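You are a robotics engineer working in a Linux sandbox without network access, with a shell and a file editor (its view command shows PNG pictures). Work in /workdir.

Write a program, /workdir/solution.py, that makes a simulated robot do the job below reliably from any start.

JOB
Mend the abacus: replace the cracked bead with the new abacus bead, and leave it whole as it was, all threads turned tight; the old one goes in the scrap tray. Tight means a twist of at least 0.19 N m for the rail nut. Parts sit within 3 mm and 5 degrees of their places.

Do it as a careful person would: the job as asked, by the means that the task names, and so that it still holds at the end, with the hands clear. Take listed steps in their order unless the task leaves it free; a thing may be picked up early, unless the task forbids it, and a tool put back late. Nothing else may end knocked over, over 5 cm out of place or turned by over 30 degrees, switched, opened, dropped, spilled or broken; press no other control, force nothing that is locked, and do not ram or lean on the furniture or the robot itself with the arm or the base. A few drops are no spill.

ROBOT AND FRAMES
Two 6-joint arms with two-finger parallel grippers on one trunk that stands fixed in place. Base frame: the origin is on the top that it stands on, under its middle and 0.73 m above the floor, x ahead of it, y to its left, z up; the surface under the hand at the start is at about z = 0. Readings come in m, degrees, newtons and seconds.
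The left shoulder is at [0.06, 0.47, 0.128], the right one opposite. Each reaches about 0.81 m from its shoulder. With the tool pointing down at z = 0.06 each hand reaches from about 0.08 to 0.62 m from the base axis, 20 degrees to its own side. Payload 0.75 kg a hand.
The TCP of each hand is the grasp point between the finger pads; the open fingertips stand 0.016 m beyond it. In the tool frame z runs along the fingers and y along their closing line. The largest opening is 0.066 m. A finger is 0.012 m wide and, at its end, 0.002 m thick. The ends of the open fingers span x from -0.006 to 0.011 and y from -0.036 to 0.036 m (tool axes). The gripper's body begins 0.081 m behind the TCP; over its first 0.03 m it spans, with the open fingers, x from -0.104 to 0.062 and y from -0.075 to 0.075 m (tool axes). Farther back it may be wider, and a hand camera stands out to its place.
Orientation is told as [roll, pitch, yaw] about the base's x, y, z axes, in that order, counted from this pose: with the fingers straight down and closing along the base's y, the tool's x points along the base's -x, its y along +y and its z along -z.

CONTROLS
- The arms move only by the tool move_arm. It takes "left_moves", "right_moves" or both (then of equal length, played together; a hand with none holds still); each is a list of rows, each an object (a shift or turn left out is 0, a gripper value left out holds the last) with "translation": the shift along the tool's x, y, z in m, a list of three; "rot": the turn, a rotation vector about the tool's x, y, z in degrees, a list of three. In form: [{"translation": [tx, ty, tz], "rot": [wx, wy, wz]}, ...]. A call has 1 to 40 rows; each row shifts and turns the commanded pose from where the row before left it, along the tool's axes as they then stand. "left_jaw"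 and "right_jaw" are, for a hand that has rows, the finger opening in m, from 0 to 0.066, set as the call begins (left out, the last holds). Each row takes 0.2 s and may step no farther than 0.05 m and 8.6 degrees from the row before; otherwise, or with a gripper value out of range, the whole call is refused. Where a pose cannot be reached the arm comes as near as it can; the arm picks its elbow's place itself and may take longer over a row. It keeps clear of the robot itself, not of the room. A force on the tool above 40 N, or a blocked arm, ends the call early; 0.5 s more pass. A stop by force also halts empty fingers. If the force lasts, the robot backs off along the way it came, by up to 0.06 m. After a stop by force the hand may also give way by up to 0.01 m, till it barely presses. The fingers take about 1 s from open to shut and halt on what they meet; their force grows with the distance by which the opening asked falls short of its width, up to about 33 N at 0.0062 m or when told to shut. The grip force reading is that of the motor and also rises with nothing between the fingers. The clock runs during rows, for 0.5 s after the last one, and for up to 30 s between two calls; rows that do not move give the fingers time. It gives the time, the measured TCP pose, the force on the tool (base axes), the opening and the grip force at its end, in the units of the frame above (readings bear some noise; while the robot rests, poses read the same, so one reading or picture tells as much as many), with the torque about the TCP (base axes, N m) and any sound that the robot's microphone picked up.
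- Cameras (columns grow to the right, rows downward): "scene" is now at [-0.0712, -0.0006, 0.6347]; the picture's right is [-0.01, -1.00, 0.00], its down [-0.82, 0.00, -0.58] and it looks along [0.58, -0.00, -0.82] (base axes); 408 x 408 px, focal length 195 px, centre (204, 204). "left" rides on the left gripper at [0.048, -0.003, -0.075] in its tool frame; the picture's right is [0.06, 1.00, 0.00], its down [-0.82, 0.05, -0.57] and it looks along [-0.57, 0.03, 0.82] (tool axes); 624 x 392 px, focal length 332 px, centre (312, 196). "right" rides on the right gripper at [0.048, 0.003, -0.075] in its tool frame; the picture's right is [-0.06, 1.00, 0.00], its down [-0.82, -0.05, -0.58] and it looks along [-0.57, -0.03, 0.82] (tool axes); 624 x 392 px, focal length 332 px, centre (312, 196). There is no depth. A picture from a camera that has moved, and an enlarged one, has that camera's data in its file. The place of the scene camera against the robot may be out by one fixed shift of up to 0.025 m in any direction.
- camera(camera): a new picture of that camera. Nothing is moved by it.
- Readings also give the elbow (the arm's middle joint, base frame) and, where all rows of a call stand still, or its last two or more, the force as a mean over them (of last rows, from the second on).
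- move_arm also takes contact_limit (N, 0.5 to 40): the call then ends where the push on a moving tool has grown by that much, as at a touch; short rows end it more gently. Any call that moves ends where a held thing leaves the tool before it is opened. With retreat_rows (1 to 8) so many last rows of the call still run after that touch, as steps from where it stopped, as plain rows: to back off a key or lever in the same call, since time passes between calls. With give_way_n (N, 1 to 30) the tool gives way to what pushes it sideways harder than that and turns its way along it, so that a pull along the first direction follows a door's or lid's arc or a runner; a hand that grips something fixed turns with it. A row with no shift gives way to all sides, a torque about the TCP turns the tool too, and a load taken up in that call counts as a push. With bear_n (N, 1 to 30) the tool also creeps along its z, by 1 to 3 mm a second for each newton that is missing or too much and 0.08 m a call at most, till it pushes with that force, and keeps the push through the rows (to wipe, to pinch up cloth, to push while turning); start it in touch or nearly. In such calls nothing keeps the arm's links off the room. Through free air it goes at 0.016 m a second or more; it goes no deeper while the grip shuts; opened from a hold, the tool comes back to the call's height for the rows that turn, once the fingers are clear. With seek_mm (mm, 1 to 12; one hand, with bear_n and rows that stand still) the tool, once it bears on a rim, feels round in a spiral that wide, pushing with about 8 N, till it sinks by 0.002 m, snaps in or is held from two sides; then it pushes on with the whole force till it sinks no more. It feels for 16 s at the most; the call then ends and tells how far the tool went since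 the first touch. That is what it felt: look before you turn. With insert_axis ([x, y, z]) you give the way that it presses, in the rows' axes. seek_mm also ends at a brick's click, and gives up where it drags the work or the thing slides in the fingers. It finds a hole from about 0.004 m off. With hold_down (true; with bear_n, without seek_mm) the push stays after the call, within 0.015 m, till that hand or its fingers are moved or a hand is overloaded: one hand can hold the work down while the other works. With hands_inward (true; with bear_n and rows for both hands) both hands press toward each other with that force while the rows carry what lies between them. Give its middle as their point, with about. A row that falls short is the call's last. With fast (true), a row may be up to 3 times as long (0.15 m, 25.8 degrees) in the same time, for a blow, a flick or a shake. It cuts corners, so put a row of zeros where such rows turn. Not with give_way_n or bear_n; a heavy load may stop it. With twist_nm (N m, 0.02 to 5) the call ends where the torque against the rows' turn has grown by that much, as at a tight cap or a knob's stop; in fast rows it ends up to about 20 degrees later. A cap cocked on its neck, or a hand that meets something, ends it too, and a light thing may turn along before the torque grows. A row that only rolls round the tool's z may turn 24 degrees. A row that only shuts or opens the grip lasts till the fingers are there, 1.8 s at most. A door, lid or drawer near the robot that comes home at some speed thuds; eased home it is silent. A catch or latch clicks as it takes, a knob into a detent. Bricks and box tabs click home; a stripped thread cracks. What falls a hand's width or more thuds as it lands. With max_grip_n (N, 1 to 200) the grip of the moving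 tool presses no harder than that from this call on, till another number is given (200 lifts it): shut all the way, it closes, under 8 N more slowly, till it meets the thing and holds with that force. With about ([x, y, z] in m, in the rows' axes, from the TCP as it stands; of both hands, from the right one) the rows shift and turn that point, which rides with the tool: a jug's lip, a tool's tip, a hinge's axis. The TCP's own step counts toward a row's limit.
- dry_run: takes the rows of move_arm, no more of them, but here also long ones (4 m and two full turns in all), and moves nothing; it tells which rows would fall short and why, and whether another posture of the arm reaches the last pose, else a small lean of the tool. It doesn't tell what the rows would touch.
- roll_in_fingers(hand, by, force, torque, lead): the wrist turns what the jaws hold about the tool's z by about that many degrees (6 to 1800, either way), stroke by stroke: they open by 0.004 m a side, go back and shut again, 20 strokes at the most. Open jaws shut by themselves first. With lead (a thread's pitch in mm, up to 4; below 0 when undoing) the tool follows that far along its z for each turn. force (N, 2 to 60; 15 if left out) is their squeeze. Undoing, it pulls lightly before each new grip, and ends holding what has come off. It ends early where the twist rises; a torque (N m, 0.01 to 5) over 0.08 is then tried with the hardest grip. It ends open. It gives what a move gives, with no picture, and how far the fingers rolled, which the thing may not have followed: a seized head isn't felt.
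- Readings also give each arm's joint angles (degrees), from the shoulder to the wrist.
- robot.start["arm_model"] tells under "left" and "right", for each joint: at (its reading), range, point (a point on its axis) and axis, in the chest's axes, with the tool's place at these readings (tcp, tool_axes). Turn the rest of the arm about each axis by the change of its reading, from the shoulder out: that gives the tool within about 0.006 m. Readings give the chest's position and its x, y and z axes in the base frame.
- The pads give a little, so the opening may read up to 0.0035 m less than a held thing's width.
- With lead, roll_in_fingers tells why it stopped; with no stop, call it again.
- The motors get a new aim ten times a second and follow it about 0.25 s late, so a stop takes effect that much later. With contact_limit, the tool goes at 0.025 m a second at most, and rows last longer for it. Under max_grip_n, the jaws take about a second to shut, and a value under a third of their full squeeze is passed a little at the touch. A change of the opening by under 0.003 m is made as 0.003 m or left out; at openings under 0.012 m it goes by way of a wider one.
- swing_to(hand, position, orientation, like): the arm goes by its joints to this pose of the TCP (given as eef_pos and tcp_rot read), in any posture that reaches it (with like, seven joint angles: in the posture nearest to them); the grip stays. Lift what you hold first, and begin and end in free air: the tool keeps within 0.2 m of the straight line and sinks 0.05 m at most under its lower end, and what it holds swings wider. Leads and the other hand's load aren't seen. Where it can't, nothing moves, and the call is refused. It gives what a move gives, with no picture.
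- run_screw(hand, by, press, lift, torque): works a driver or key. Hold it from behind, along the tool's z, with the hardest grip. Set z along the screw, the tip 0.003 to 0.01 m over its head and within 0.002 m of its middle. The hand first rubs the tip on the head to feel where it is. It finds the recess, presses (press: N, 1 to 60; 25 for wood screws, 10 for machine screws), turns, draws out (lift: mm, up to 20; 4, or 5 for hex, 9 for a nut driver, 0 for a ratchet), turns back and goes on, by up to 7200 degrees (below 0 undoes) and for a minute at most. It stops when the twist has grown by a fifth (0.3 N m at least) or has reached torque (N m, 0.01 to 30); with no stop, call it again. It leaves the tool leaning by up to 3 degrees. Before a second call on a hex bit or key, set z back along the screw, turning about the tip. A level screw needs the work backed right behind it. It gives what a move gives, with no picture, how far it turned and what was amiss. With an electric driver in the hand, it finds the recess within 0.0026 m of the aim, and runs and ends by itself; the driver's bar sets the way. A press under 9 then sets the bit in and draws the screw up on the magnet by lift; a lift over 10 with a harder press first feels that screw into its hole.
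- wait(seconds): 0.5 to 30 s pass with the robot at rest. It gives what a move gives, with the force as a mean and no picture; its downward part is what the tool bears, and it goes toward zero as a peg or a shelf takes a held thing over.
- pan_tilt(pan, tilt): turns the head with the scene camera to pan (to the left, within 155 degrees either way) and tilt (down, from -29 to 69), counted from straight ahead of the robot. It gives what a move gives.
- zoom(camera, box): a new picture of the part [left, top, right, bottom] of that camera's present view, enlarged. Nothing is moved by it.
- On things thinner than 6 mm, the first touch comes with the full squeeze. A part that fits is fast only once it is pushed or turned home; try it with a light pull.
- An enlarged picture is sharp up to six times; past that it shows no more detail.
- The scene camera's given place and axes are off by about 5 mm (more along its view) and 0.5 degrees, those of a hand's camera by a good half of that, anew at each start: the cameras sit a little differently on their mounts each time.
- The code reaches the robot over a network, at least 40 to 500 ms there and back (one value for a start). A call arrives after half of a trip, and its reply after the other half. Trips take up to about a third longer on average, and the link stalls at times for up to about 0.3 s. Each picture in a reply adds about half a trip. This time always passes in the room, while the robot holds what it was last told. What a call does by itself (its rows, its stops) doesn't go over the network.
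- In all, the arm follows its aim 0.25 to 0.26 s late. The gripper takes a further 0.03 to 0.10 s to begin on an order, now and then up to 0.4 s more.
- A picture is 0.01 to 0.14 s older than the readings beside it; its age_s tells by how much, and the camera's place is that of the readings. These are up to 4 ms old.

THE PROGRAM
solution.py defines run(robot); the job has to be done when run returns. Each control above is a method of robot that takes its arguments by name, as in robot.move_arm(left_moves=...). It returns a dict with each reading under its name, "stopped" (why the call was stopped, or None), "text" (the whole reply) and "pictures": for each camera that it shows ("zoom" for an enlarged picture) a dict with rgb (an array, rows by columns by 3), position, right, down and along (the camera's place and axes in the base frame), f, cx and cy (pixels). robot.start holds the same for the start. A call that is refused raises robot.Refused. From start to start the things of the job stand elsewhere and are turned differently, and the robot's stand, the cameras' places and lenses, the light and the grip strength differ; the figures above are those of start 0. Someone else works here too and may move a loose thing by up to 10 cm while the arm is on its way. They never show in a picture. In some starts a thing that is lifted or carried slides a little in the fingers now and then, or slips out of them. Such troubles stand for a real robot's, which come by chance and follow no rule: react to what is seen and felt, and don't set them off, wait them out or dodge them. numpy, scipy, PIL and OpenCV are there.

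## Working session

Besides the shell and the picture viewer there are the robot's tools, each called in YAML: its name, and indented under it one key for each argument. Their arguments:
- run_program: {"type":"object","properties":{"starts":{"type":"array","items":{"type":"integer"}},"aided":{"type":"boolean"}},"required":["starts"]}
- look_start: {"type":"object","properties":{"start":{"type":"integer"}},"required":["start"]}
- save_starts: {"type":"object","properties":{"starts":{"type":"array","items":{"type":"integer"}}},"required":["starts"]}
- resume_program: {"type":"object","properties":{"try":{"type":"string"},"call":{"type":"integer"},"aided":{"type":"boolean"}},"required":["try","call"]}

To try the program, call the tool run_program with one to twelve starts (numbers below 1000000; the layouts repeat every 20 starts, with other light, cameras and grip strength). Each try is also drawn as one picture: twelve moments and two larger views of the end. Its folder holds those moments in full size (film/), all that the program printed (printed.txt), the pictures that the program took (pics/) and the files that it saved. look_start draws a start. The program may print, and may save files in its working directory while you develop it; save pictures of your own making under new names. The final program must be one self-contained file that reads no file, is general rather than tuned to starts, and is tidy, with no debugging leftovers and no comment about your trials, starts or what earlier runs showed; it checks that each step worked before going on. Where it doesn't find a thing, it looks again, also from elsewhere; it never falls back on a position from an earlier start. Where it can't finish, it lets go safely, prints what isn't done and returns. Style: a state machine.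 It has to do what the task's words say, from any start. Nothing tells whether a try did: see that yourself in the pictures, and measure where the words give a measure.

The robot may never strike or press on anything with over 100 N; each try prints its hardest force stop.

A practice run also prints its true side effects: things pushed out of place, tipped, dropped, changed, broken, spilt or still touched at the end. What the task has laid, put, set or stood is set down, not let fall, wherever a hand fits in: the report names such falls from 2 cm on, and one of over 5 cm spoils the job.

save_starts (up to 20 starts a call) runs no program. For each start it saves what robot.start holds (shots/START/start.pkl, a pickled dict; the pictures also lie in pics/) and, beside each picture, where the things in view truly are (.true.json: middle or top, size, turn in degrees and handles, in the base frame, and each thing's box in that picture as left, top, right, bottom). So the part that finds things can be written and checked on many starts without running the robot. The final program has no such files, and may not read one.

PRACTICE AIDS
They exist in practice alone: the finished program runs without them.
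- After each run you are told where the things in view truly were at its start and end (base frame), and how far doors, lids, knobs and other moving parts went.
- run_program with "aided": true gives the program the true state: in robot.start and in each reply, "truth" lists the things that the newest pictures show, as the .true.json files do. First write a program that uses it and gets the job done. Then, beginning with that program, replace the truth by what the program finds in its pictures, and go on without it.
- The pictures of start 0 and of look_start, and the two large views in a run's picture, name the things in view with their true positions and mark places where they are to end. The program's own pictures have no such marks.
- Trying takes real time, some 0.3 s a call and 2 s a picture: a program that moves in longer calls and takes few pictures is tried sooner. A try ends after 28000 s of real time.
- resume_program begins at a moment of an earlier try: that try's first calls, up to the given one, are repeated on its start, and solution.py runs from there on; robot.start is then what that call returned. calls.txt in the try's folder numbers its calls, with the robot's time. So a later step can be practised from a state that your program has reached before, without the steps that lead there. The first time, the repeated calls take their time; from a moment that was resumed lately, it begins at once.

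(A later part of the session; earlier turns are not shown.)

```bash
cd /workdir; cat src/g_job.py
```

```text
# ---------------------------------------------------------------- the job
TIGHT = .36         # N m; the job asks for 0.19 at least, and the wrist's friction adds to the reading
LIGHT_GRIP = 9      # N; leaves a loose nut free to find its thread
NUT_JAW = .037
LEAD = .001 / (2 * np.pi)
FREE = .0051        # the rise at which a nut comes off its thread
MOST_TRIES = 30


class Job:
    """A state machine. Each state is a method that returns the next one; `choose` picks the next step from where the parts are."""

    def __init__(self, robot):
        self.robot, self.belief = robot, Belief()
        self.arms = [Arm(robot, hand, self.belief) for hand in HANDS]
        self.room = Room(self.belief, [arm.chain.shoulder for arm in self.arms])
        self.eyes = Eyes(robot, self.belief, self.room)
        self.plan = Planner(self.arms, self.eyes, self.room)
        self.arm = self.worker = self.part = self.cracked = self.trouble = None
        self.calibrated, self.removal, self.assembly, self.stops = [], [], [], 0

    def run(self):
        state = self.survey
        while state:
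            try:
                state = state()
            except (Stopped, self.robot.Refused) as stop:
                print(f'Interrupted in {state.__name__} ({self.part.name if self.part else "no part"}): {str(stop).split(";")[0]}')
                self.stops += 1
                if self.stops < 30:
                    state = self.recover
                else:
                    state = self.fail(f'the arms keep stopping ({stop})') if self.stops < 33 else self.report

    def fail(self, trouble):
        self.trouble = self.trouble or trouble
        return self.finish

    # ------------------------------------------------------------ moves and looks that several states share
    def travel(self, T, jaw=None):
        arm = self.arm
        off = lambda: np.linalg.norm(arm.miss(arm.within_reach(T))[0][:3])
        arm.follow(self.plan.route(arm, T), jaw)
        if off() > .012:
            arm.set_aim()
            arm.line(T)
            if off() > .02:
                raise Stopped('the hand did not arrive')

    @staticmethod
    def rest_pose(arm):
        return grasp_pose((.25, .42 * arm.side, .32), -.3 * arm.side)

    def use(self, arm):
        """Put this arm to work and the other out of its way."""
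        if arm is not self.arm:
            if self.arm:
                self.travel(self.rest_pose(self.arm), WIDE)
            self.arm = arm
        if arm not in self.calibrated:
            self.calibrate()
        return arm

    def abacus_views(self, distance, pitches):
        return self.plan.viewpoints(self.arm, apply(self.belief.abacus, UP * .09), distance, pitches)

    def skew(self, T):
        """How the camera looks at the abacus from this pose: 0 from the side, 1 aslant, 2 from an end."""
        return round(abs(np.cos(heading(T) - heading(self.belief.abacus))) / .45)

    def broadside_views(self):
        """Poses that show the beads from the side: the squarest from either side, then others."""
        return sorted(self.abacus_views(.26, (.35, .15)) or self.abacus_views(.34, (.35, .15, .6)), key=self.skew)[::2]

    def calibrate(self):
        """Learn how the hand truly lies, from two unlike views of the abacus."""
        arm, used = self.arm, []
        for distance in (.34, .27, .27, .4, .34):
            views = [T for T in self.abacus_views(distance, (-.1, .15, .4)) if all(np.cos(heading(T) - yaw) < .8 for yaw, _ in used)]
            if views and sum(seen for _, seen in used) < 2:
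                self.travel(views[0], WIDE)
                pic = arm.picture()
                used.append((heading(views[0]), self.eyes.sight(arm, pic)))
                if used[-1][1]:
                    self.room.note(self.eyes.top_view(arm, pic, 0))
        if not any(seen for _, seen in used):
            raise Stopped(f'the {arm.hand} camera does not show the abacus')
        self.calibrated.append(arm)

    def sight(self, without=None):
        return self.eyes.sight(self.arm, self.arm.picture(), without)

    def resight(self):
        """Step back for a clear view of the frame, when a close one has failed."""
        self.belief.jolt()
        for T in self.broadside_views()[:3]:
            self.travel(T)
            if self.sight():
                break
        return self.choose

    def close_on(self, part, hold):
        """Shut the fingers; True if they hold the part."""
        arm = self.arm
        arm.shut()
        arm.hold = hold
        if not arm.grips(part):
            arm.open(part.width + .014)
            return False
        arm.load, part.where = part, 'hand'
        return True

    def let_go(self, where):
        arm, part = self.arm, self.arm.load
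        part.note(arm.T @ arm.hold)
        arm.load, part.where, part.sure = None, where, where == 'lying' and abs(part.tilt) < STEADY
        if where == 'lying':
            part.T[2, 3], part.tilt = 0, part.tilt * (not part.sure)
        arm.open(part.width + .014)

    def lay(self, spot):
        """Lower the load to this pose on the table, and let go."""
        arm, tool = self.arm, spot @ inv(self.arm.hold)
        tool = raised(tool, max(0, .001 - apply(tool, hand_points(0)[:, :3])[:, 2].min()))
        arm.line(raised(tool, -.002), .007, free=False)
        arm.pass_height(tool[2, 3] + .003, -1)
        self.let_go('lying')

    def squarely_held(self):
        hold, wanted = self.arm.hold, self.arm.load.hold()
        along = .02 if self.arm.load.kind == 'rail' else .005
        return angle_between(hold, wanted) < .09 and (np.abs(hold - wanted)[:3, 3] < (along, .003, .005)).all()

    def nut_tool(self, yaw):
        """The tool pose that has the nut on the wrist's axis, and the fingertips well over the rail."""
        nut = self.part
        return level(nut.T[:2, 3], yaw, nut.home[2] + max(nut.rise, .004)) @ inv(nut.hold()) @ pose((PAD_X, 0, 0))

    def sees_nut(self):
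        """Measure where the nut stands on its stud; if it is not there, it counts as lost."""
        arm, nut = self.arm, self.part
        self.belief.jolt()
        pic = arm.picture()
        self.eyes.sight(arm, pic, nut)
        nut.where = 'stud' if self.eyes.find_on_stud(arm, pic, nut) else 'lost'
        return nut.where == 'stud'

    def reach_nut(self, yaw):
        """Bring the open fingers down round the nut; False if it is not on its stud."""
        arm, nut = self.use(self.part.arm), self.part
        nut.note(self.eyes.home(nut))
        if np.linalg.norm(arm.miss(self.nut_tool(yaw))[0] * (1, 1, 1, .03, .03, .03)) > .012:
            self.travel(raised(self.nut_tool(yaw), .022), NUT_JAW)
            if not self.sees_nut():
                return False
            arm.settle(raised(self.nut_tool(yaw), .022), .002, .006, tries=3)
            arm.line(self.nut_tool(yaw), .008)
        return self.sees_nut()

    def centre_on_nut(self, yaw, across, height):
        arm, tool = self.arm, self.nut_tool(yaw)
        if np.linalg.norm(arm.miss(arm.within_reach(tool))[0][:2]) > .011:
            raise Stopped('the fingers have strayed from the nut')
        arm.settle(tool, across, height, .03, .2, tries=4)

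    def swing_open(self, yaw):
        """Swing the open fingers round the nut to this heading, with their tips kept over the rail."""
        arm = self.arm
        if arm.width < NUT_JAW - .003:
            arm.open(NUT_JAW)
        if abs(wrap(yaw - heading(arm.T))) > .2:
            self.centre_on_nut(heading(arm.T), .0035, .003)
            if not arm.pass_height(self.part.home[2] + .019, 1):
                raise Stopped('the fingertips do not rise from the rail')
            arm.roll(arm.roll_toward(yaw))

    def grip_nut(self, yaw, force=FULL_GRIP):
        """Shut the fingers at this heading; True if it is the nut that they hold."""
        self.swing_open(yaw)
        self.centre_on_nut(yaw, .001, .0015)
        self.arm.shut(force)
        self.arm.hold = self.part.hold()
        return self.arm.grips(self.part)

    def turn_nut(self, start, end, force=FULL_GRIP, push=0):
        """One stroke of the wrist, from one heading to another; the fingers stay shut. False if they missed the nut."""
        arm = self.arm
        if not self.grip_nut(start, force):
            return False
        height = arm.T[2, 3]
        if push:
            arm.line(raised(arm.T, -push), free=False)
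        self.part.undone += (end - start) * LEAD
        arm.roll(arm.roll_toward(end))
        arm.pass_height(height + .002, -1)      # a loose nut may have ridden up its stud with the hand
        return True

    # ------------------------------------------------------------ states: getting to know the scene
    def survey(self):
        for arm in self.arms:
            arm.set_aim()
            arm.follow(arm.route(self.rest_pose(arm), .32), WIDE)
            replies = self.robot.start, self.robot.camera(camera=arm.hand)
            arm.mount = fit_mount(arm.told_mount, [Picture(reply['pictures'][arm.hand]) for reply in replies], WIDE)
        for pan, tilt in ((0, 62), (25, 55), (-25, 55), (0, 45)):
            self.robot.pan_tilt(pan=pan, tilt=tilt)
            T = self.eyes.find_abacus()
            if T is not None:
                self.worker = min(self.arms, key=lambda arm: np.linalg.norm(T[:3, 3] - arm.chain.shoulder))
                facing = np.cos(heading(T) - self.worker.chain.azimuth(T[:3, 3])) < 0
                self.belief.x[:3] = *T[:2, 3], heading(T) + np.pi * facing
                self.eyes.scan_scene()
                return self.inspect
        return self.fail('the abacus was not found')

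    def inspect(self):
        """Find the cracked bead, which has lost its lacquer, and list what has to come off to reach it."""
        arm, eyes, redness = self.use(self.worker), self.eyes, {}
        for T in self.broadside_views()[:4]:
            self.travel(T, WIDE)
            pic = arm.picture()
            if eyes.sight(arm, pic):
                redness.update(eyes.redness(arm, pic))
            order = sorted(redness, key=redness.get)
            if len(order) > 10 and redness[order[1]] - redness[order[0]] > .15:
                break
        else:
            return self.fail('no cracked bead was found')
        rod, tier = order[0]
        old, above = eyes.beads[rod, tier], [eyes.beads[rod, k] for k in TIERS if k > tier]
        self.cracked, new = Part('cracked', 'cracked bead', old.home), Part('bead', 'new bead', old.home, 'lost')
        eyes.parts = [part for part in eyes.parts if part is not old] + [self.cracked, new]
        self.removal = [*eyes.nuts, eyes.rail, *above[::-1], self.cracked]
        self.assembly = [new, *above, eyes.rail, *eyes.nuts]
        for part in eyes.parts:
            part.arm = self.worker
        for nut in eyes.nuts:
            T = eyes.home(nut, STUD_TOP) @ inv(nut.hold())
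            nut.arm = min(self.arms, key=lambda arm: np.linalg.norm(arm.overreach(T)) + .008 * (arm is not self.worker))
        return self.choose

    def due(self):
        """The part that the job goes on with, or None when all is in place."""
        if self.cracked.where == 'abacus':
            return next(part for part in self.removal if part.where in ('abacus', 'stud'))
        if self.cracked.where != 'tray':
            return self.cracked
        return next((part for part in self.assembly if part.where != 'abacus'), None)

    def choose(self):
        if not self.cracked:
            return self.inspect if self.worker else self.survey
        self.part = part = self.arm.load or next(iter(self.eyes.those('lost') + self.perched()), None) or self.due()
        if not part:
            return self.check
        part.tries += 1
        if part.tries > MOST_TRIES:
            return self.fail(f'there were too many attempts with the {part.name}')
        if part.where == 'hand':
            if part is self.cracked:
                return self.scrap
            return self.put_on if part is self.due() and self.arm is part.arm and self.squarely_held() else self.set_down
        if part.where in ('lost', 'lying'):
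            return self.search if part.where == 'lost' else self.pick_up
        if part.kind == 'nut':
            return self.unscrew if self.cracked.where == 'abacus' else self.screw_on
        return self.take_off

    def perched(self):
        """The parts that lie on top of the frame, in the way of the work."""
        return [part for part in self.eyes.those('lying') if part.T[2, 3] > .1]

    def seek(self, spots, found):
        """Look at some spots of the table, then over all of it, then into the corners left unseen, until `found` holds."""
        eyes, seen = self.eyes, np.zeros(XY.shape[:2], bool)
        wanted = self.room.in_reach & (self.room.span < .62) & ~patch(self.belief.abacus, BOARD - .02)
        for k in range(20):
            if k == len(spots):
                self.travel(self.rest_pose(self.arm))
                seen |= ndimage.binary_erosion(eyes.scan_scene(), iterations=12)
            else:
                unseen = ndimage.gaussian_filter(1. * (wanted & ~seen & (self.room.bare | ~self.room.taken)), 12)
                if unseen.max() < .06:
                    break
                xy = spots[k] if k < len(spots) else XY[np.unravel_index(unseen.argmax(), unseen.shape)]
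                seen |= np.linalg.norm(XY - xy, axis=2) < .03
                view = self.plan.table_view(xy, [self.arm] + [arm for arm in self.arms if arm is not self.arm and not self.arm.load])
                if view:
                    self.use(view[0])
                    self.travel(view[1], None if self.arm.load else WIDE)
                    seen |= ndimage.binary_erosion(eyes.scan_hand(self.arm, self.arm.picture()), iterations=7)
            if found():
                return True
        return False

    def finds_at_home(self):
        """Look closely at the lost part's place on the abacus, and at the table round it; True if it shows."""
        part, eyes = self.part, self.eyes
        if part is self.assembly[0] and self.cracked.where == 'abacus':
            return False
        arm, home = self.use(part.arm if part.kind == 'nut' else self.worker), eyes.home(part)[:3, 3]
        self.belief.jolt()
        views = [T for distance in (.19, .23, .27) for T in self.plan.viewpoints(arm, home, distance, (.3, .1))]
        for T in sorted(views, key=self.skew)[:6:2]:
            self.travel(T, WIDE)
            pic = arm.picture()
            eyes.sight(arm, pic, part)
            eyes.find_on_abacus(arm, pic, part)
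            eyes.scan_hand(arm, pic)
            if part.where != 'lost':
                return True
        return False

    def search(self):
        """Look for a lost part: on the abacus if it was last there, then round where it was last known, then anywhere."""
        part, home = self.part, self.eyes.home(self.part)
        spots = [] if part.T is None else [part.T[:2, 3]]
        if spots and np.linalg.norm(spots[0] - home[:2, 3]) < .06:
            if self.finds_at_home():
                return self.choose
            spots = [apply(home, (0, side * .055, 0))[:2] for side in (-1, 1)]
        if self.seek(spots, lambda: part.where != 'lost') or self.finds_at_home():
            return self.choose
        return self.fail(f'the {part.name} was not found within reach')

    # ------------------------------------------------------------ states: taking apart
    def unscrew(self):
        """Run the nut up to the end of its thread. A last half turn, which ends with the lift, frees it."""
        nut, (look, low, high) = self.part, self.plan.stroke(self.part)
        if not self.reach_nut(look):
            return self.choose
        for _ in range(12):
            nut.undone += (nut.rise - nut.undone) / 3
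            stroke = min(high - low, (FREE - nut.undone) / LEAD)
            if stroke > .5:
                start = np.clip(look, low, high - stroke)
                self.turn_nut(start, start + stroke, FULL_GRIP if nut.undone < .002 else LIGHT_GRIP)
                self.swing_open(look)
                if not self.sees_nut():
                    return self.choose
            if FREE - nut.undone <= .5 * LEAD:
                break
        start = np.clip(look, low, high - np.pi)
        if self.turn_nut(start, start + np.pi - 1, LIGHT_GRIP):
            self.arm.shut()
        return self.lift_nut

    def lift_nut(self):
        """Lift the nut while turning on; if the frame comes along, put it back and let go."""
        arm, nut = self.arm, self.part
        start, arm.hold = arm.T @ pose(R=rot(-UP)), inv(arm.T) @ level(nut.T[:2, 3], heading(arm.T), nut.home[2] + FREE)
        if not arm.grips(nut):
            return self.recover
        arm.load, nut.where = nut, 'hand'
        arm.line(raised(start, .011), free=False)
        arm.pass_height(start[2, 3] + .007, 1)
        seen = self.eyes.load_on_frame(arm)
        if seen is None or seen[2, 3] < nut.home[2] + FREE + .0025:
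            arm.line(start, .004, free=False)
            if arm.slide_in(self.eyes.home(nut, nut.entry, heading(arm.T)) @ inv(arm.hold)):
                self.let_go('stud')
        arm.line(raised(start, .025), free=False)
        arm.pass_height(STUD_TOP + .025, 1)
        self.belief.jolt()
        return self.choose

    def take_off(self):
        part = self.part
        arm, hold = self.use(self.worker), part.hold()
        tool = lambda height=None: self.eyes.home(part, height) @ inv(hold)
        self.travel(tool(part.entry + .012), part.width + .014)
        if not self.sight():
            return self.resight
        arm.settle(tool(part.entry + .012), .0015, .004)
        arm.line(tool())
        self.sight()
        arm.settle(tool(), .0008, .001, .012, .012)
        if self.close_on(part, hold):
            arm.line(tool(part.entry + .012), .006, free=False)
            self.eyes.gauge(arm, arm.picture())
        else:
            arm.line(tool(part.entry + .012))
            part.where, part.T = 'lost', self.eyes.home(part)
        self.belief.jolt()
        return self.choose

    # ------------------------------------------------------------ states: the table and the tray
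    def set_down(self):
        arm, part, eyes = self.arm, self.part, self.eyes
        spot = self.plan.spot(arm, eyes.tray[:2, 3] if part is self.cracked and eyes.tray is not None else eyes.home(part)[:2, 3])
        if spot is None:
            return self.fail(f'there is no free spot for the {part.name}')
        self.travel(raised(spot @ inv(arm.hold), HOVER))
        pic, planned = arm.picture(), arm.hold
        eyes.gauge(arm, pic)
        view = eyes.top_view(arm, pic, 0)
        around = view.seen & patch(level(spot[:2, 3], heading(spot)), part.spine[-1, :2] + .035)
        if (view.green[around] < .5).sum() > max(.15 * around.sum(), 25):
            self.room.bare &= ~(around & (view.green < .5))
            return self.choose
        if angle_between(planned, arm.hold) > .15:
            return self.choose
        self.lay(spot)
        arm.line(raised(arm.T, HOVER))
        if not eyes.find_lying(arm, part):
            part.where = 'lost'
        return self.choose

    def pick_up(self):
        part, eyes = self.part, self.eyes
        grasp = self.plan.grasp(part, part.T) or part.sure and self.plan.grasp(part, part.T, leeway=.03)
        if not grasp:
            return self.make_room if part.sure else self.look_closer
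        (arm, grip, hold), planned = grasp, (part.T, part.tilt)
        self.use(arm)
        part.slips.append(part.T @ grip)
        self.travel(raised(part.T @ grip, HOVER), part.width + .014)
        for height in (.014, 0):
            found, moved = eyes.find_lying(arm, part), gap(part.T, planned[0])
            if not found or np.linalg.norm(moved[:3]) > .02 or abs(moved[5]) > .3 or abs(wrap(part.tilt - planned[1])) > .3:
                part.slips.pop()
                return self.choose if found else self.doubt
            tool = raised(part.T @ grip, height)
            arm.line(tool, .007)
            arm.settle(tool, .0012 + height / 10, .0012 + height / 5, tries=4)
        held = self.close_on(part, hold)
        arm.line(raised(tool, HOVER), .008, free=False)
        if held:
            eyes.gauge(arm, arm.picture())
            part.slips.clear()
        else:
            part.sure = False
        return self.choose

    def look_closer(self):
        """A part seems to lie where it cannot be taken; see whether that is so."""
        view = self.plan.table_view(self.part.T[:2, 3], self.arms)
        if not view:
            return self.rule_out
        self.use(view[0])
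        self.travel(view[1], WIDE)
        return self.choose if self.eyes.find_lying(self.arm, self.part) else self.doubt

    def doubt(self):
        """A close look has not shown the part; search again."""
        self.eyes.mistakes.append(self.part.T[:2, 3])
        self.part.where = 'lost'
        return self.choose

    def make_room(self):
        """Move a neighbour that is in the way of the fingers."""
        part = self.part
        for other in self.eyes.those('lying'):
            apart = np.linalg.norm(apply(other.T, other.spine)[:, None] - apply(part.T, part.spine), axis=2).min()
            if other is not part and apart < .044 and self.plan.grasp(other, other.T):
                self.part = other
                return self.pick_up
        return self.rule_out

    def rule_out(self):
        """Give up this find, and look elsewhere."""
        self.eyes.mistakes.append(self.part.T[:2, 3])
        return self.doubt

    def scrap(self):
        arm, part, eyes = self.arm, self.part, self.eyes
        if eyes.tray is None and not self.seek([], lambda: eyes.tray is not None):
            return self.fail('the scrap tray was not found')
        tool = self.plan.over_tray(arm, part, arm.hold)
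        if tool is None:
            able = [other for other in self.arms if self.plan.over_tray(other, part, part.hold()) is not None]
            if not able:
                return self.fail('the scrap tray is out of reach')
            part.arm = able[0]
            return self.set_down
        self.travel(tool @ pose(-.1 * UP))
        if not eyes.sees_tray(eyes.top_view(arm, arm.picture(), TRAY_H * .7)):
            last, eyes.tray = eyes.tray[:2, 3], None
            return self.choose if self.seek([last], lambda: eyes.tray is not None) else self.fail('the scrap tray was not found')
        arm.line(raised(tool, .035))
        arm.settle(raised(tool, .035), .003, .003, tries=2)
        arm.line(tool, .007, free=False)
        self.let_go('tray')
        arm.line(raised(tool, .06), jaw=.04)
        arm.open(WIDE)
        if not eyes.in_tray(eyes.top_view(arm, arm.picture(), .012)):
            part.where = 'lost'
        return self.choose

    # ------------------------------------------------------------ states: putting together
    def put_on(self):
        arm, part, eyes = self.arm, self.part, self.eyes
        yaw = self.plan.stroke(part)[0] if part.kind == 'nut' else None
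        tool = lambda height, shift=(0, 0, 0): eyes.home(part, height, yaw) @ pose(shift) @ inv(arm.hold)
        toward_arm = np.sign(apply(inv(self.belief.abacus), arm.chain.shoulder)[1])
        aside = (0, .032 * toward_arm, 0) if part.kind == 'rail' else (.015, 0, 0)
        if np.linalg.norm(arm.miss(tool(part.entry))[0] * (1, 1, 0, 0, 0, .02)) > .01:
            self.travel(tool(part.entry + .016, aside))
        else:
            arm.line(tool(part.entry + .016, aside))
        pic = arm.picture()
        if not eyes.gauge(arm, pic) or not self.squarely_held():
            return self.set_down
        if not eyes.sight(arm, pic):
            return self.resight
        arm.line(tool(part.entry + .009))
        if not eyes.gauge(arm, arm.picture()) or not self.squarely_held():
            return self.set_down
        if part.kind == 'rail':
            arm.settle(tool(part.entry + .004), .0006, .0015, .012, .003, tries=8)
        else:
            arm.settle(tool(part.entry + .004), .001, .0015, .02, .1, tries=3)
        arm.line(tool(part.entry - .004), .003, free=False)
        self.belief.jolt()
        seat = part.home[2] + {'nut': FREE, 'rail': 0}.get(part.kind, .004)
        if arm.slide_in(tool(part.entry)) and self.has_sunk(part.entry - .002):
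            arm.line(tool(seat - .002), .005, free=False)
            arm.pass_height(tool(seat + (.0015 if part.kind == 'rail' else .003))[2, 3], -1)
            if self.has_sunk(seat + (.002 if part.kind == 'rail' else .004)):
                part.rise = FREE * (part.kind == 'nut')
                self.let_go('stud' if part.kind == 'nut' else 'abacus')
                arm.line(self.nut_tool(yaw) if part.kind == 'nut' else raised(arm.T, part.entry + .012 - part.home[2]))
                return self.choose
        arm.line(tool(part.entry + .012), .005, free=False)
        part.misses += 1
        return self.choose if part.misses % 3 else self.set_down

    def has_sunk(self, height):
        """Whether the load is round its rod or studs, and all of it lower than this."""
        part = self.part
        seen = self.eyes.load_on_frame(self.arm)
        if seen is None:
            seen = inv(self.belief.abacus) @ self.arm.T @ self.arm.hold
        return apply(seen, part.spine)[:, 2].max() < height and np.linalg.norm((seen[:3, 3] - part.home)[:2]) < .004

    def screw_on(self):
        """Run the nut down with a light grip till it is about a turn from its seat."""
        nut, (look, low, high) = self.part, self.plan.stroke(self.part)
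        if not self.reach_nut(look):
            return self.choose
        for _ in range(10):
            if nut.rise < .001:
                return self.tighten
            self.turn_nut(high, low, LIGHT_GRIP, push=.002 * (nut.rise > FREE - .0008))
            self.swing_open(look)
            if not self.sees_nut():
                break
        return self.choose

    def tighten(self):
        """Turn the nut on with the hardest grip till it holds against the twist, and see that it sits on the rail."""
        arm, nut, (look, low, high) = self.arm, self.part, self.plan.stroke(self.part)
        twists = [0]
        for _ in range(6):
            if self.grip_nut(high):
                twists.append(arm.wring(arm.roll_toward(low), TIGHT, max(twists) > TIGHT / 3))
            self.swing_open(look)
            if not self.sees_nut() or nut.rise > .002:
                break
            if max(twists) > TIGHT or sum(twist > .78 * TIGHT for twist in twists) > 2:      # fingers with a weak grip slip sooner
                nut.where, nut.rise, nut.twist = 'abacus', 0, max(twists)
                break
        return self.choose

    # ------------------------------------------------------------ states: trouble and the end
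    def recover(self):
        """After a stop: see whether the load is still there, and back off upward."""
        for arm in self.arms:
            arm.read(self.robot.wait(seconds=.5))
        arm = self.arm
        if arm:
            if arm.load and not arm.grips(arm.load):
                self.let_go('lost')
            elif not arm.load and self.part:
                arm.open(max(arm.width, self.part.width + .014))
            on_frame = np.abs(apply(inv(self.belief.abacus), arm.T[:3, 3])[1]) < .02
            if arm.load and arm.load.kind == 'nut' and on_frame and self.cracked.where == 'abacus' and arm.T[2, 3] < STUD_TOP + .019:
                self.let_go('stud')
            height = max(arm.T[2, 3] + .03, .21 * on_frame)
            arm.line(raised(arm.T, height - arm.T[2, 3]), free=False)
            arm.pass_height(height - .008, 1)
            arm.set_aim()
        self.belief.jolt()
        return self.finish if self.trouble else self.choose

    def check(self):
        """Look the abacus over: no bead may be pale or missing."""
        arm, eyes = self.use(self.worker), self.eyes
        for T in self.broadside_views()[:4]:
            self.travel(T, WIDE)
            pic = arm.picture()
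            redness = eyes.redness(arm, pic) if eyes.sight(arm, pic) else {}
            if len(redness) > 15 and min(redness.values()) > .7 * np.median(list(redness.values())):
                return self.finish
        return self.fail('the beads do not all show at their places')

    def finish(self):
        """Put down anything still held, and take the hand out of the way."""
        arm = self.arm
        if arm and arm.load:
            arm.load.arm = arm
            spot = self.plan.spot(arm, arm.T[:2, 3])
            if spot is not None:
                self.travel(raised(spot @ inv(arm.hold), HOVER))
                self.lay(spot)
        if arm:
            self.travel(self.rest_pose(arm))
        return self.report

    def report(self):
        if self.trouble:
            undone = [f'the {part.name} is not in its place' for part in self.assembly if part.where != 'abacus']
            undone += ['the cracked bead is not in the scrap tray'] * (not self.cracked or self.cracked.where != 'tray')
            print('; '.join([f'Not done: {self.trouble}'] + undone) + '.')
        else:
            twists = ' and '.join(f'{nut.twist:.2f}' for nut in self.eyes.nuts)
            print(f'The abacus is mended, its nuts held against {twists} N m, and the cracked bead is in the scrap tray.')


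def run(robot):
    Job(robot).run()
```

```bash
cd /workdir; cat src/f_plan.py src/d_room.py; ls runs/031_start146/pics | tail -50
```

```text
# ---------------------------------------------------------------- choosing poses
YAWS = np.radians(np.arange(0, 360, 15))
HOVER = .04
PITCH = np.radians([-37, 42])      # how far the hand can pitch with its fingertips at the table
PITCHES = np.r_[np.radians(np.arange(-30, 31, 10)), PITCH]
STEADY = .45                       # a part that is let go with less lean than this stands upright


class Planner:
    """Chooses routes, viewpoints, grasps and free spots that the arms can reach with room to spare."""

    def __init__(self, arms, eyes, room):
        self.arms, self.eyes, self.room = arms, eyes, room

    def margins(self, arm, tools, layers, opening):
        """The clearance of each tool pose, or -1 where it is out of reach."""
        tools = np.array(tools)
        reached, margins = arm.reaches(tools), np.full(len(tools), -1.)
        if reached.any():
            margins[reached] = self.room.clearance(arm, tools[reached], layers, opening)
        return margins

    def route(self, arm, T):
        """The lowest route to T that keeps clear of everything."""
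        layers = self.room.layers(self.eyes.low_things())
        for height in (.06, .12, .215, .31):
            way = arm.route(T, height)
            across = [arm.within_reach(raised(arm.T, max(0, height - arm.T[2, 3])))] + [W for W in way if W[2, 3] > height - 1e-3]
            if self.room.clearance(arm, across, layers, arm.width).min() > .012:
                break
        return way

    def viewpoints(self, arm, target, distance, pitches):
        """Tool poses from which the camera has the target in plain view, the nearest first."""
        tools = [grasp_pose((0, 0, 0), yaw, pitch) for yaw in YAWS for pitch in pitches]
        ray = unit(np.array([-.19 if arm.load else -.39, 0, 1]))
        tools = [pose(target - apply(T, arm.mount[:3, 3] + distance * ray)) @ T for T in tools]
        margins = self.margins(arm, tools, self.room.layers(self.eyes.low_things()), WIDE)
        now, roll = arm.T, arm.chain.roll_at
        return sorted((T for T, margin in zip(tools, margins) if margin > .025),
                      key=lambda T: np.linalg.norm((T - now)[:3, 3]) + .1 * abs(roll(T) - roll(now)))

    def table_view(self, xy, arms):
        """An arm and a pose from which it sees this spot of the table past the abacus, or None."""
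        target, abacus = np.r_[xy, .015], inv(self.eyes.belief.abacus)
        for pitches, distance in (((-.3, -.1), .3), ((-.3, -.1, .15), .38), ((.15, .4), .38)):
            for arm in arms:
                for T in self.viewpoints(arm, target, distance, pitches):
                    eye, spot = apply(abacus @ T, arm.mount[:3, 3]), apply(abacus, target)
                    if self.eyes.bulk.cast(eye, unit(spot - eye)[None])[0][0] > np.linalg.norm(spot - eye):
                        return arm, T
        return None

    def grasp(self, part, spot, leeway=0):
        """For a part that lies on this spot: the arm, the tool's pose against the spot and the part's pose in the fingers, or None."""
        under, floor, options = cells(spot[:3, 3]), spot[2, 3], []
        layers = [(floor - .006 if away[under] == 0 and height < floor + .025 else height, away)
                  for height, away in self.room.layers(self.eyes.low_things(part), leeway) if height > .01]
        lowest = MIDDLE[2] + .005 * (floor == 0 and patch(self.eyes.belief.abacus, BOARD + .022, spot[:2, 3]))
        for yaw, shift in product((0, np.pi), (0, -.04, .04, -.08, .08)) if part.kind == 'rail' else product(YAWS, [0]):
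            crosswise = not part.round and abs(np.sin(yaw)) > .1      # such a grip only serves to move the part to a better spot
            tilt = np.pi * round(part.tilt / np.pi) if part.round else part.tilt * np.sign(np.cos(yaw))
            lie = level((0, 0), yaw) @ part.lie(tilt)
            grips = [pose((shift, 0, max(0, lowest + .004 * abs(np.sin(pitch)) - part.height(tilt)))) @ lie @ inv(part.hold(pitch + tilt))
                     for pitch in PITCHES]
            lie = part.lie(part.tilt) if crosswise else lie
            askew = np.abs(wrap(PITCHES + tilt))
            for arm in self.arms:
                tools = spot @ np.array(grips)
                margins = self.margins(arm, tools, layers, part.width + .014)
                costs = 7 * (arm is not part.arm) + 2 * (askew > .08) + (2 + 6 * (askew > .8)) * askew
                costs += 200 * np.maximum(.02 - margins, 0) + 800 * np.maximum(.008 - margins, 0)
                if crosswise:
                    costs = 30 + 2 * abs(np.sin(2 * yaw)) + 2 * np.abs(PITCHES) + 400 * np.maximum(.02 - margins, 0)
                costs += yaw / np.pi + 120 * abs(shift) if part.kind == 'rail' else .2 * np.abs(arm.chain.roll_at(tools))
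                costs += 3 * sum((np.abs(tools - T) < (.3, .3, .3, .02)).all((1, 2)) for T in part.slips)
                options += [(cost, arm, grip, inv(grip) @ lie) for cost, grip, margin in zip(costs, grips, margins) if margin > .002]
        return min(options, key=lambda option: option[0])[1:] if options else None

    @staticmethod
    def landings(arm):
        """The leans with which the load may be put down: upright if the hand can pitch that far, or else on its side."""
        if arm.crosswise:
            return [arm.load.tilt]
        askew = np.arctan2(-arm.hold[0, 2], -arm.hold[2, 2])
        tilt = askew - np.clip(askew, *PITCH)
        if abs(tilt) > STEADY:
            return [askew - np.clip(askew - np.sign(askew) * np.pi / 2, *PITCH)]
        return [tilt] + [lean for lean in (-.3, .3) if arm is not arm.load.arm and PITCH[0] < askew - lean < PITCH[1]]

    def spot(self, arm, goal):
        """A pose on the bare table for the arm's load, as near the goal as may be, from which the part's own arm can take it."""
        part, low, turns = arm.load, self.eyes.low_things(), YAWS[::2]
        layers, free = self.room.layers(low), distances(low | ~self.room.bare | patch(self.eyes.belief.abacus, BOARD))
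        places = XY[::8, ::8][free[::8, ::8] > .035]
        spots = np.tile([level((0, 0), yaw) for yaw in turns], (len(places), 1, 1))
        spots[:, :2, 3] = places.repeat(len(turns), 0)

        def cramp(user, grip):
            """What it costs to have a hand in this pose against each spot."""
            margins = self.margins(user, spots @ grip, layers, part.width + .016)
            return np.where(margins > .01, 9 * np.maximum(.03 - margins, 0), np.inf)

        tilts = self.landings(arm)
        puts = np.array([cramp(arm, part.lie(tilt) @ inv(arm.hold)) + .06 * (tilt != tilts[0]) for tilt in tilts])
        tilts = np.take(tilts, puts.argmin(0))
        if len(spots) and abs(tilts[0]) > 1:
            takes = cramp(arm, part.lie(tilts[0]) @ inv(part.hold(tilts[0] + PITCH[int(tilts[0] < 0)])))
        else:
            pitches = [0] + [-.35, .35, *PITCH] * (arm is not part.arm)
            takes = np.min([cramp(part.arm, inv(part.hold(pitch))) + .15 * (pitch != 0) for pitch in pitches], 0)
            if part.kind != 'rail':
                takes = takes.reshape(-1, len(turns)).min(1).repeat(len(turns))
        around = free[cells(np.einsum('mij,nj->mni', spots[:, :3, :3], part.spine) + spots[:, None, :3, 3])].min(1)
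        spans = {user: np.linalg.norm(spots[:, :3, 3] - user.chain.shoulder, axis=1) for user in self.arms}
        shared = np.max(list(spans.values()), 0) < .65      # kept free for passing a part from arm to arm
        costs = puts.min(0) + takes + np.linalg.norm(spots[:, :2, 3] - goal, axis=1) + 5 * np.maximum(.055 - around, 0)
        costs += .04 * (spans[arm] > .56) + .04 * (spans[part.arm] > .56) + .12 * shared * (arm is part.arm)
        costs += .02 * np.abs(arm.chain.roll_at(spots @ inv(arm.hold)) - arm.chain.roll_at(arm.T))
        usable = np.flatnonzero(np.isfinite(costs) & (around > .03))
        best = usable[costs[usable].argmin()] if len(usable) else None
        return None if best is None else spots[best] @ part.lie(tilts[best])

    def over_tray(self, arm, part, hold):
        """The tool pose that lays a part, held like this, in the middle of the tray, or None."""
        middle = UP * (TRAY_FLOOR + .002 + part.height(angle_between(hold, pose(R=DOWN))))
        tools = [arm.within_reach(self.eyes.tray @ grasp_pose(middle, yaw) @ pose(-apply(hold, MIDDLE))) for yaw in YAWS]
        margins = self.margins(arm, tools, self.room.layers(self.eyes.low_things(tray=False)), .04)
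        leans = np.array([np.arccos(min(1, -T[2, 2])) for T in tools])
        costs = 3 * leans + 300 * np.maximum(.02 - margins, 0) + .5 * np.abs(np.cos(YAWS)) + .1 * np.abs(arm.chain.roll_at(np.array(tools)))
        usable = np.flatnonzero((margins > .004) & (leans < .4))
        return tools[usable[costs[usable].argmin()]] if len(usable) else None

    def stroke(self, nut):
        """The hand's heading for a broadside look at the nut, and the two ends of a wrist stroke, of which it is one."""
        middle = nut.arm.chain.azimuth(self.eyes.home(nut)[:3, 3])
        turns = wrap(heading(self.eyes.belief.abacus) + np.array([-.5, .5]) * np.pi - middle)
        look = max((turn for turn in turns if abs(turn) < TWIST), key=abs)
        return middle + look, *sorted((middle + look, middle - np.sign(look) * TWIST))


# ---------------------------------------------------------------- the table from above
CELL = .002
XY = np.array([-.06, -.56]) + CELL * np.stack(np.meshgrid(np.arange(380), np.arange(560), indexing='ij'), -1)
BOARD = np.array([.141, .046])
BULK = [(0, BOARD, .008), (0, (.107, .016), .178), (-.1, (.019, .028), .057), (.1, (.019, .028), .057)]      # middle, half size, height
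TRAY, TRAY_FLOOR, TRAY_H = np.array([.052, .042]), .004, .026
TALL = .28      # the height given to any big thing on the table


def cells(X):
    k = np.clip(np.round((X[..., :2] - XY[0, 0]) / CELL).astype(int), 0, np.array(XY.shape[:2]) - 1)
    return k[..., 0], k[..., 1]


def patch(T, half, xy=XY):
    return (np.abs((xy - T[:2, 3]) @ T[:2, :2]) <= half).all(-1)


def distances(mask):
    return cv2.distanceTransform((~mask).astype(np.uint8), cv2.DIST_L2, 5) * CELL


class TopView:
    """What a picture shows of a level plane, cell by cell; the (shape, pose) bodies hide what lies behind them."""

    def __init__(self, pic, eye, bodies, height=0):
        X = apply(inv(eye), np.dstack([XY, np.full(XY.shape[:2], height)]))
        u = pic.pixels(X).astype(np.float32)
        self.height, self.seen = height, pic.shows(u) & (X[..., 2] > .02)
        if bodies:
            depth = trace([(shape, inv(eye) @ T) for shape, T in bodies], np.zeros(3), unit(X[self.seen]))[0]
            self.seen[self.seen] = depth > np.linalg.norm(X[self.seen], axis=1)
        self.green, self.scarlet, self.light, self.red, self.blue = (
            cv2.remap(m, u[..., 0], u[..., 1], cv2.INTER_LINEAR) for m in (pic.green, pic.scarlet, pic.light, pic.red, pic.blue))

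    def match(self, thing, half, rim, yaws, least):
        """(score, pose) wherever a disc or a rectangle of `thing` cells lies amid a rim of others, the best first."""
        signs = ((2 * thing - 1) * self.seen).astype(np.float32)
        n = int((np.linalg.norm(half) + rim[1]) / CELL) + 1
        grid = CELL * np.stack(np.meshgrid(np.arange(-n, n + 1), np.arange(-n, n + 1), indexing='ij'), -1)
        scores = []
        for yaw in yaws:
            out = np.linalg.norm(grid, axis=2) - half if np.isscalar(half) else (np.abs(grid @ rot(UP * yaw)[:2, :2]) - half).max(2)
            inside, around = out <= 0, (out > rim[0]) & (out <= rim[1])
            scores.append(cv2.filter2D(signs, -1, (inside / inside.sum() - around / around.sum()) / 2, borderType=cv2.BORDER_CONSTANT))
        best, found = np.max(scores, 0), []
        while best.max() > least:
            at = np.unravel_index(best.argmax(), best.shape)
            near = np.linalg.norm(XY - XY[at], axis=2) < np.max(half) + .008
            weights = np.clip(best - best[at] + .05, 0, None) * near
            middle = np.tensordot(weights, XY, 2) / weights.sum()
            found.append((best[at], level(middle, yaws[np.argmax([score[at] for score in scores])])))
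            best[near] = 0
        return found

    def parts(self, kind):
        """Level poses wherever something has the colour and the size of such a part, the likeliest first."""
        other = (1 - self.green) * (1 - self.scarlet)
        if kind == 'rail':
            return [T for _, T in self.match(other * (self.blue > -.2), (FRAME_X, FRAME_Y - .002), (.012, .022), np.radians(np.arange(0, 180, 4)), .68)]
        brass = (-self.blue > 1.45 * self.red) & (self.blue < -.33)
        colour = {'nut': brass, 'bead': (self.red > .45) & (self.blue < -.22) & ~brass,
                  'cracked': (np.abs(self.red - .19) < .08) & (np.abs(self.blue + .04) < .15) & (np.abs(self.light + .8) < .75)}[kind]
        around = cv2.blur((self.seen * (1 - other)).astype(np.float32), (29, 29))
        found = [T for _, T in self.match(other * colour, .011, (.009, .016), [0], .45)]
        return [T for T in found if around[cells(T[:3, 3])] > .08]

    def trays(self):
        return [T for _, T in self.match(self.scarlet, TRAY - .002, (.006, .02), np.radians(np.arange(0, 180, 6)), .6)]


def hand_points(opening):
    """Points on the gripper's body, its camera and its fingers, in the tool's axes, each with a radius."""
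    points = [(x, y, -.081, 0) for x in np.linspace(-.104, .062, 8) for y in np.linspace(-.075, .075, 7)]
    points += [(x, y, -.063, 0) for x in (.04, .066) for y in (-.02, .02)]
    points += [(0, 0, -.14, .05), (0, 0, -.2, .04)]
    for share in (0, .25, .5, .75):
        y, z = opening / 2 + .003 + .035 * share, .016 - .09 * share
        points += [(x, side * y, z, 0) for x in (-.003 - .03 * share, .009 + .02 * share) for side in (-1, 1)]
    return np.array(points)


class Room:
    """What stands on the table, as layers of known height, and how much room that leaves an arm."""

    def __init__(self, belief, shoulders):
        self.belief = belief
        self.bare, self.taken = np.zeros((2, *XY.shape[:2]), bool)
        self.span = np.min([np.linalg.norm(XY - shoulder[:2], axis=2) for shoulder in shoulders], 0)
        self.mast, self.bases = np.linalg.norm(XY, axis=2) < .045, self.span < .1
        self.in_reach = (distances(self.mast | self.bases) > .025) & (self.span < .7)

    def note(self, view):
        self.bare |= ndimage.binary_opening(view.seen & (view.green > .5), iterations=3)
        self.taken |= view.seen & (view.green <= .5) & (view.scarlet < .5)

    def big(self):
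        """The cells that big things cover."""
        labels, _ = ndimage.label(ndimage.binary_opening(self.taken & ~self.bare, iterations=3))
        return (np.bincount(labels.ravel())[labels] * CELL ** 2 > .012) & (labels > 0)

    def layers(self, low, leeway=0):
        """Height and distance map of the big things, the robot, the abacus, and the given mask of low things.

        The big things seem larger than they are, by what they hide; `leeway` is taken off their outline."""
        masks = [(TALL, distances(~self.big()) > leeway), (1, self.mast), (.2, self.bases), (TRAY_H, low)]
        masks += [(height, patch(self.belief.abacus @ pose((x, 0, 0)), half)) for x, half, height in BULK]
        return [(height, distances(mask)) for height, mask in masks if mask.any()]

    @staticmethod
    def clearance(arm, tools, layers, opening):
        """For each tool pose, how near the hand, its load and the forearm come to anything."""
        tools, points = np.array(tools), hand_points(opening)
        if arm.load:
            points = np.r_[points, np.c_[apply(arm.hold, arm.load.spine + UP * .014), np.full(len(arm.load.spine), .015)]]
        X = np.einsum('mij,nj->mni', tools[:, :3, :3], points[:, :3]) + tools[:, None, :3, 3]
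        wrist, elbow = arm.chain.wrist_at(tools)[:, None], arm.chain.elbow_at(tools)[:, None]
        X = np.concatenate([X, wrist + (elbow - wrist) * np.array([[.15], [.3], [.45], [.6]])], 1)
        at, radii = cells(X), np.r_[points[:, 3], [.03] * 4]
        return np.min([(np.hypot(away[at], np.maximum(X[..., 2] - height, 0)) - radii).min(1) for height, away in layers], 0)
452_zoom.json
452_zoom.png
453_zoom.json
453_zoom.png
455_left.json
455_left.png
457_left.json
457_left.png
459_left.json
459_left.png
461_left.json
461_left.png
464_right.json
464_right.png
466_right.json
466_right.png
469_right.json
469_right.png
471_right.json
471_right.png
473_right.json
473_right.png
476_left.json
476_left.png
479_right.json
479_right.png
483_left.json
483_left.png
485_left.json
485_left.png
487_left.json
487_left.png
489_left.json
489_left.png
492_right.json
492_right.png
495_left.json
495_left.png
497_left.json
497_left.png
499_left.json
499_left.png
502_left.json
502_left.png
504_left.json
504_left.png
506_left.json
506_left.png
508_left.json
508_left.png
```

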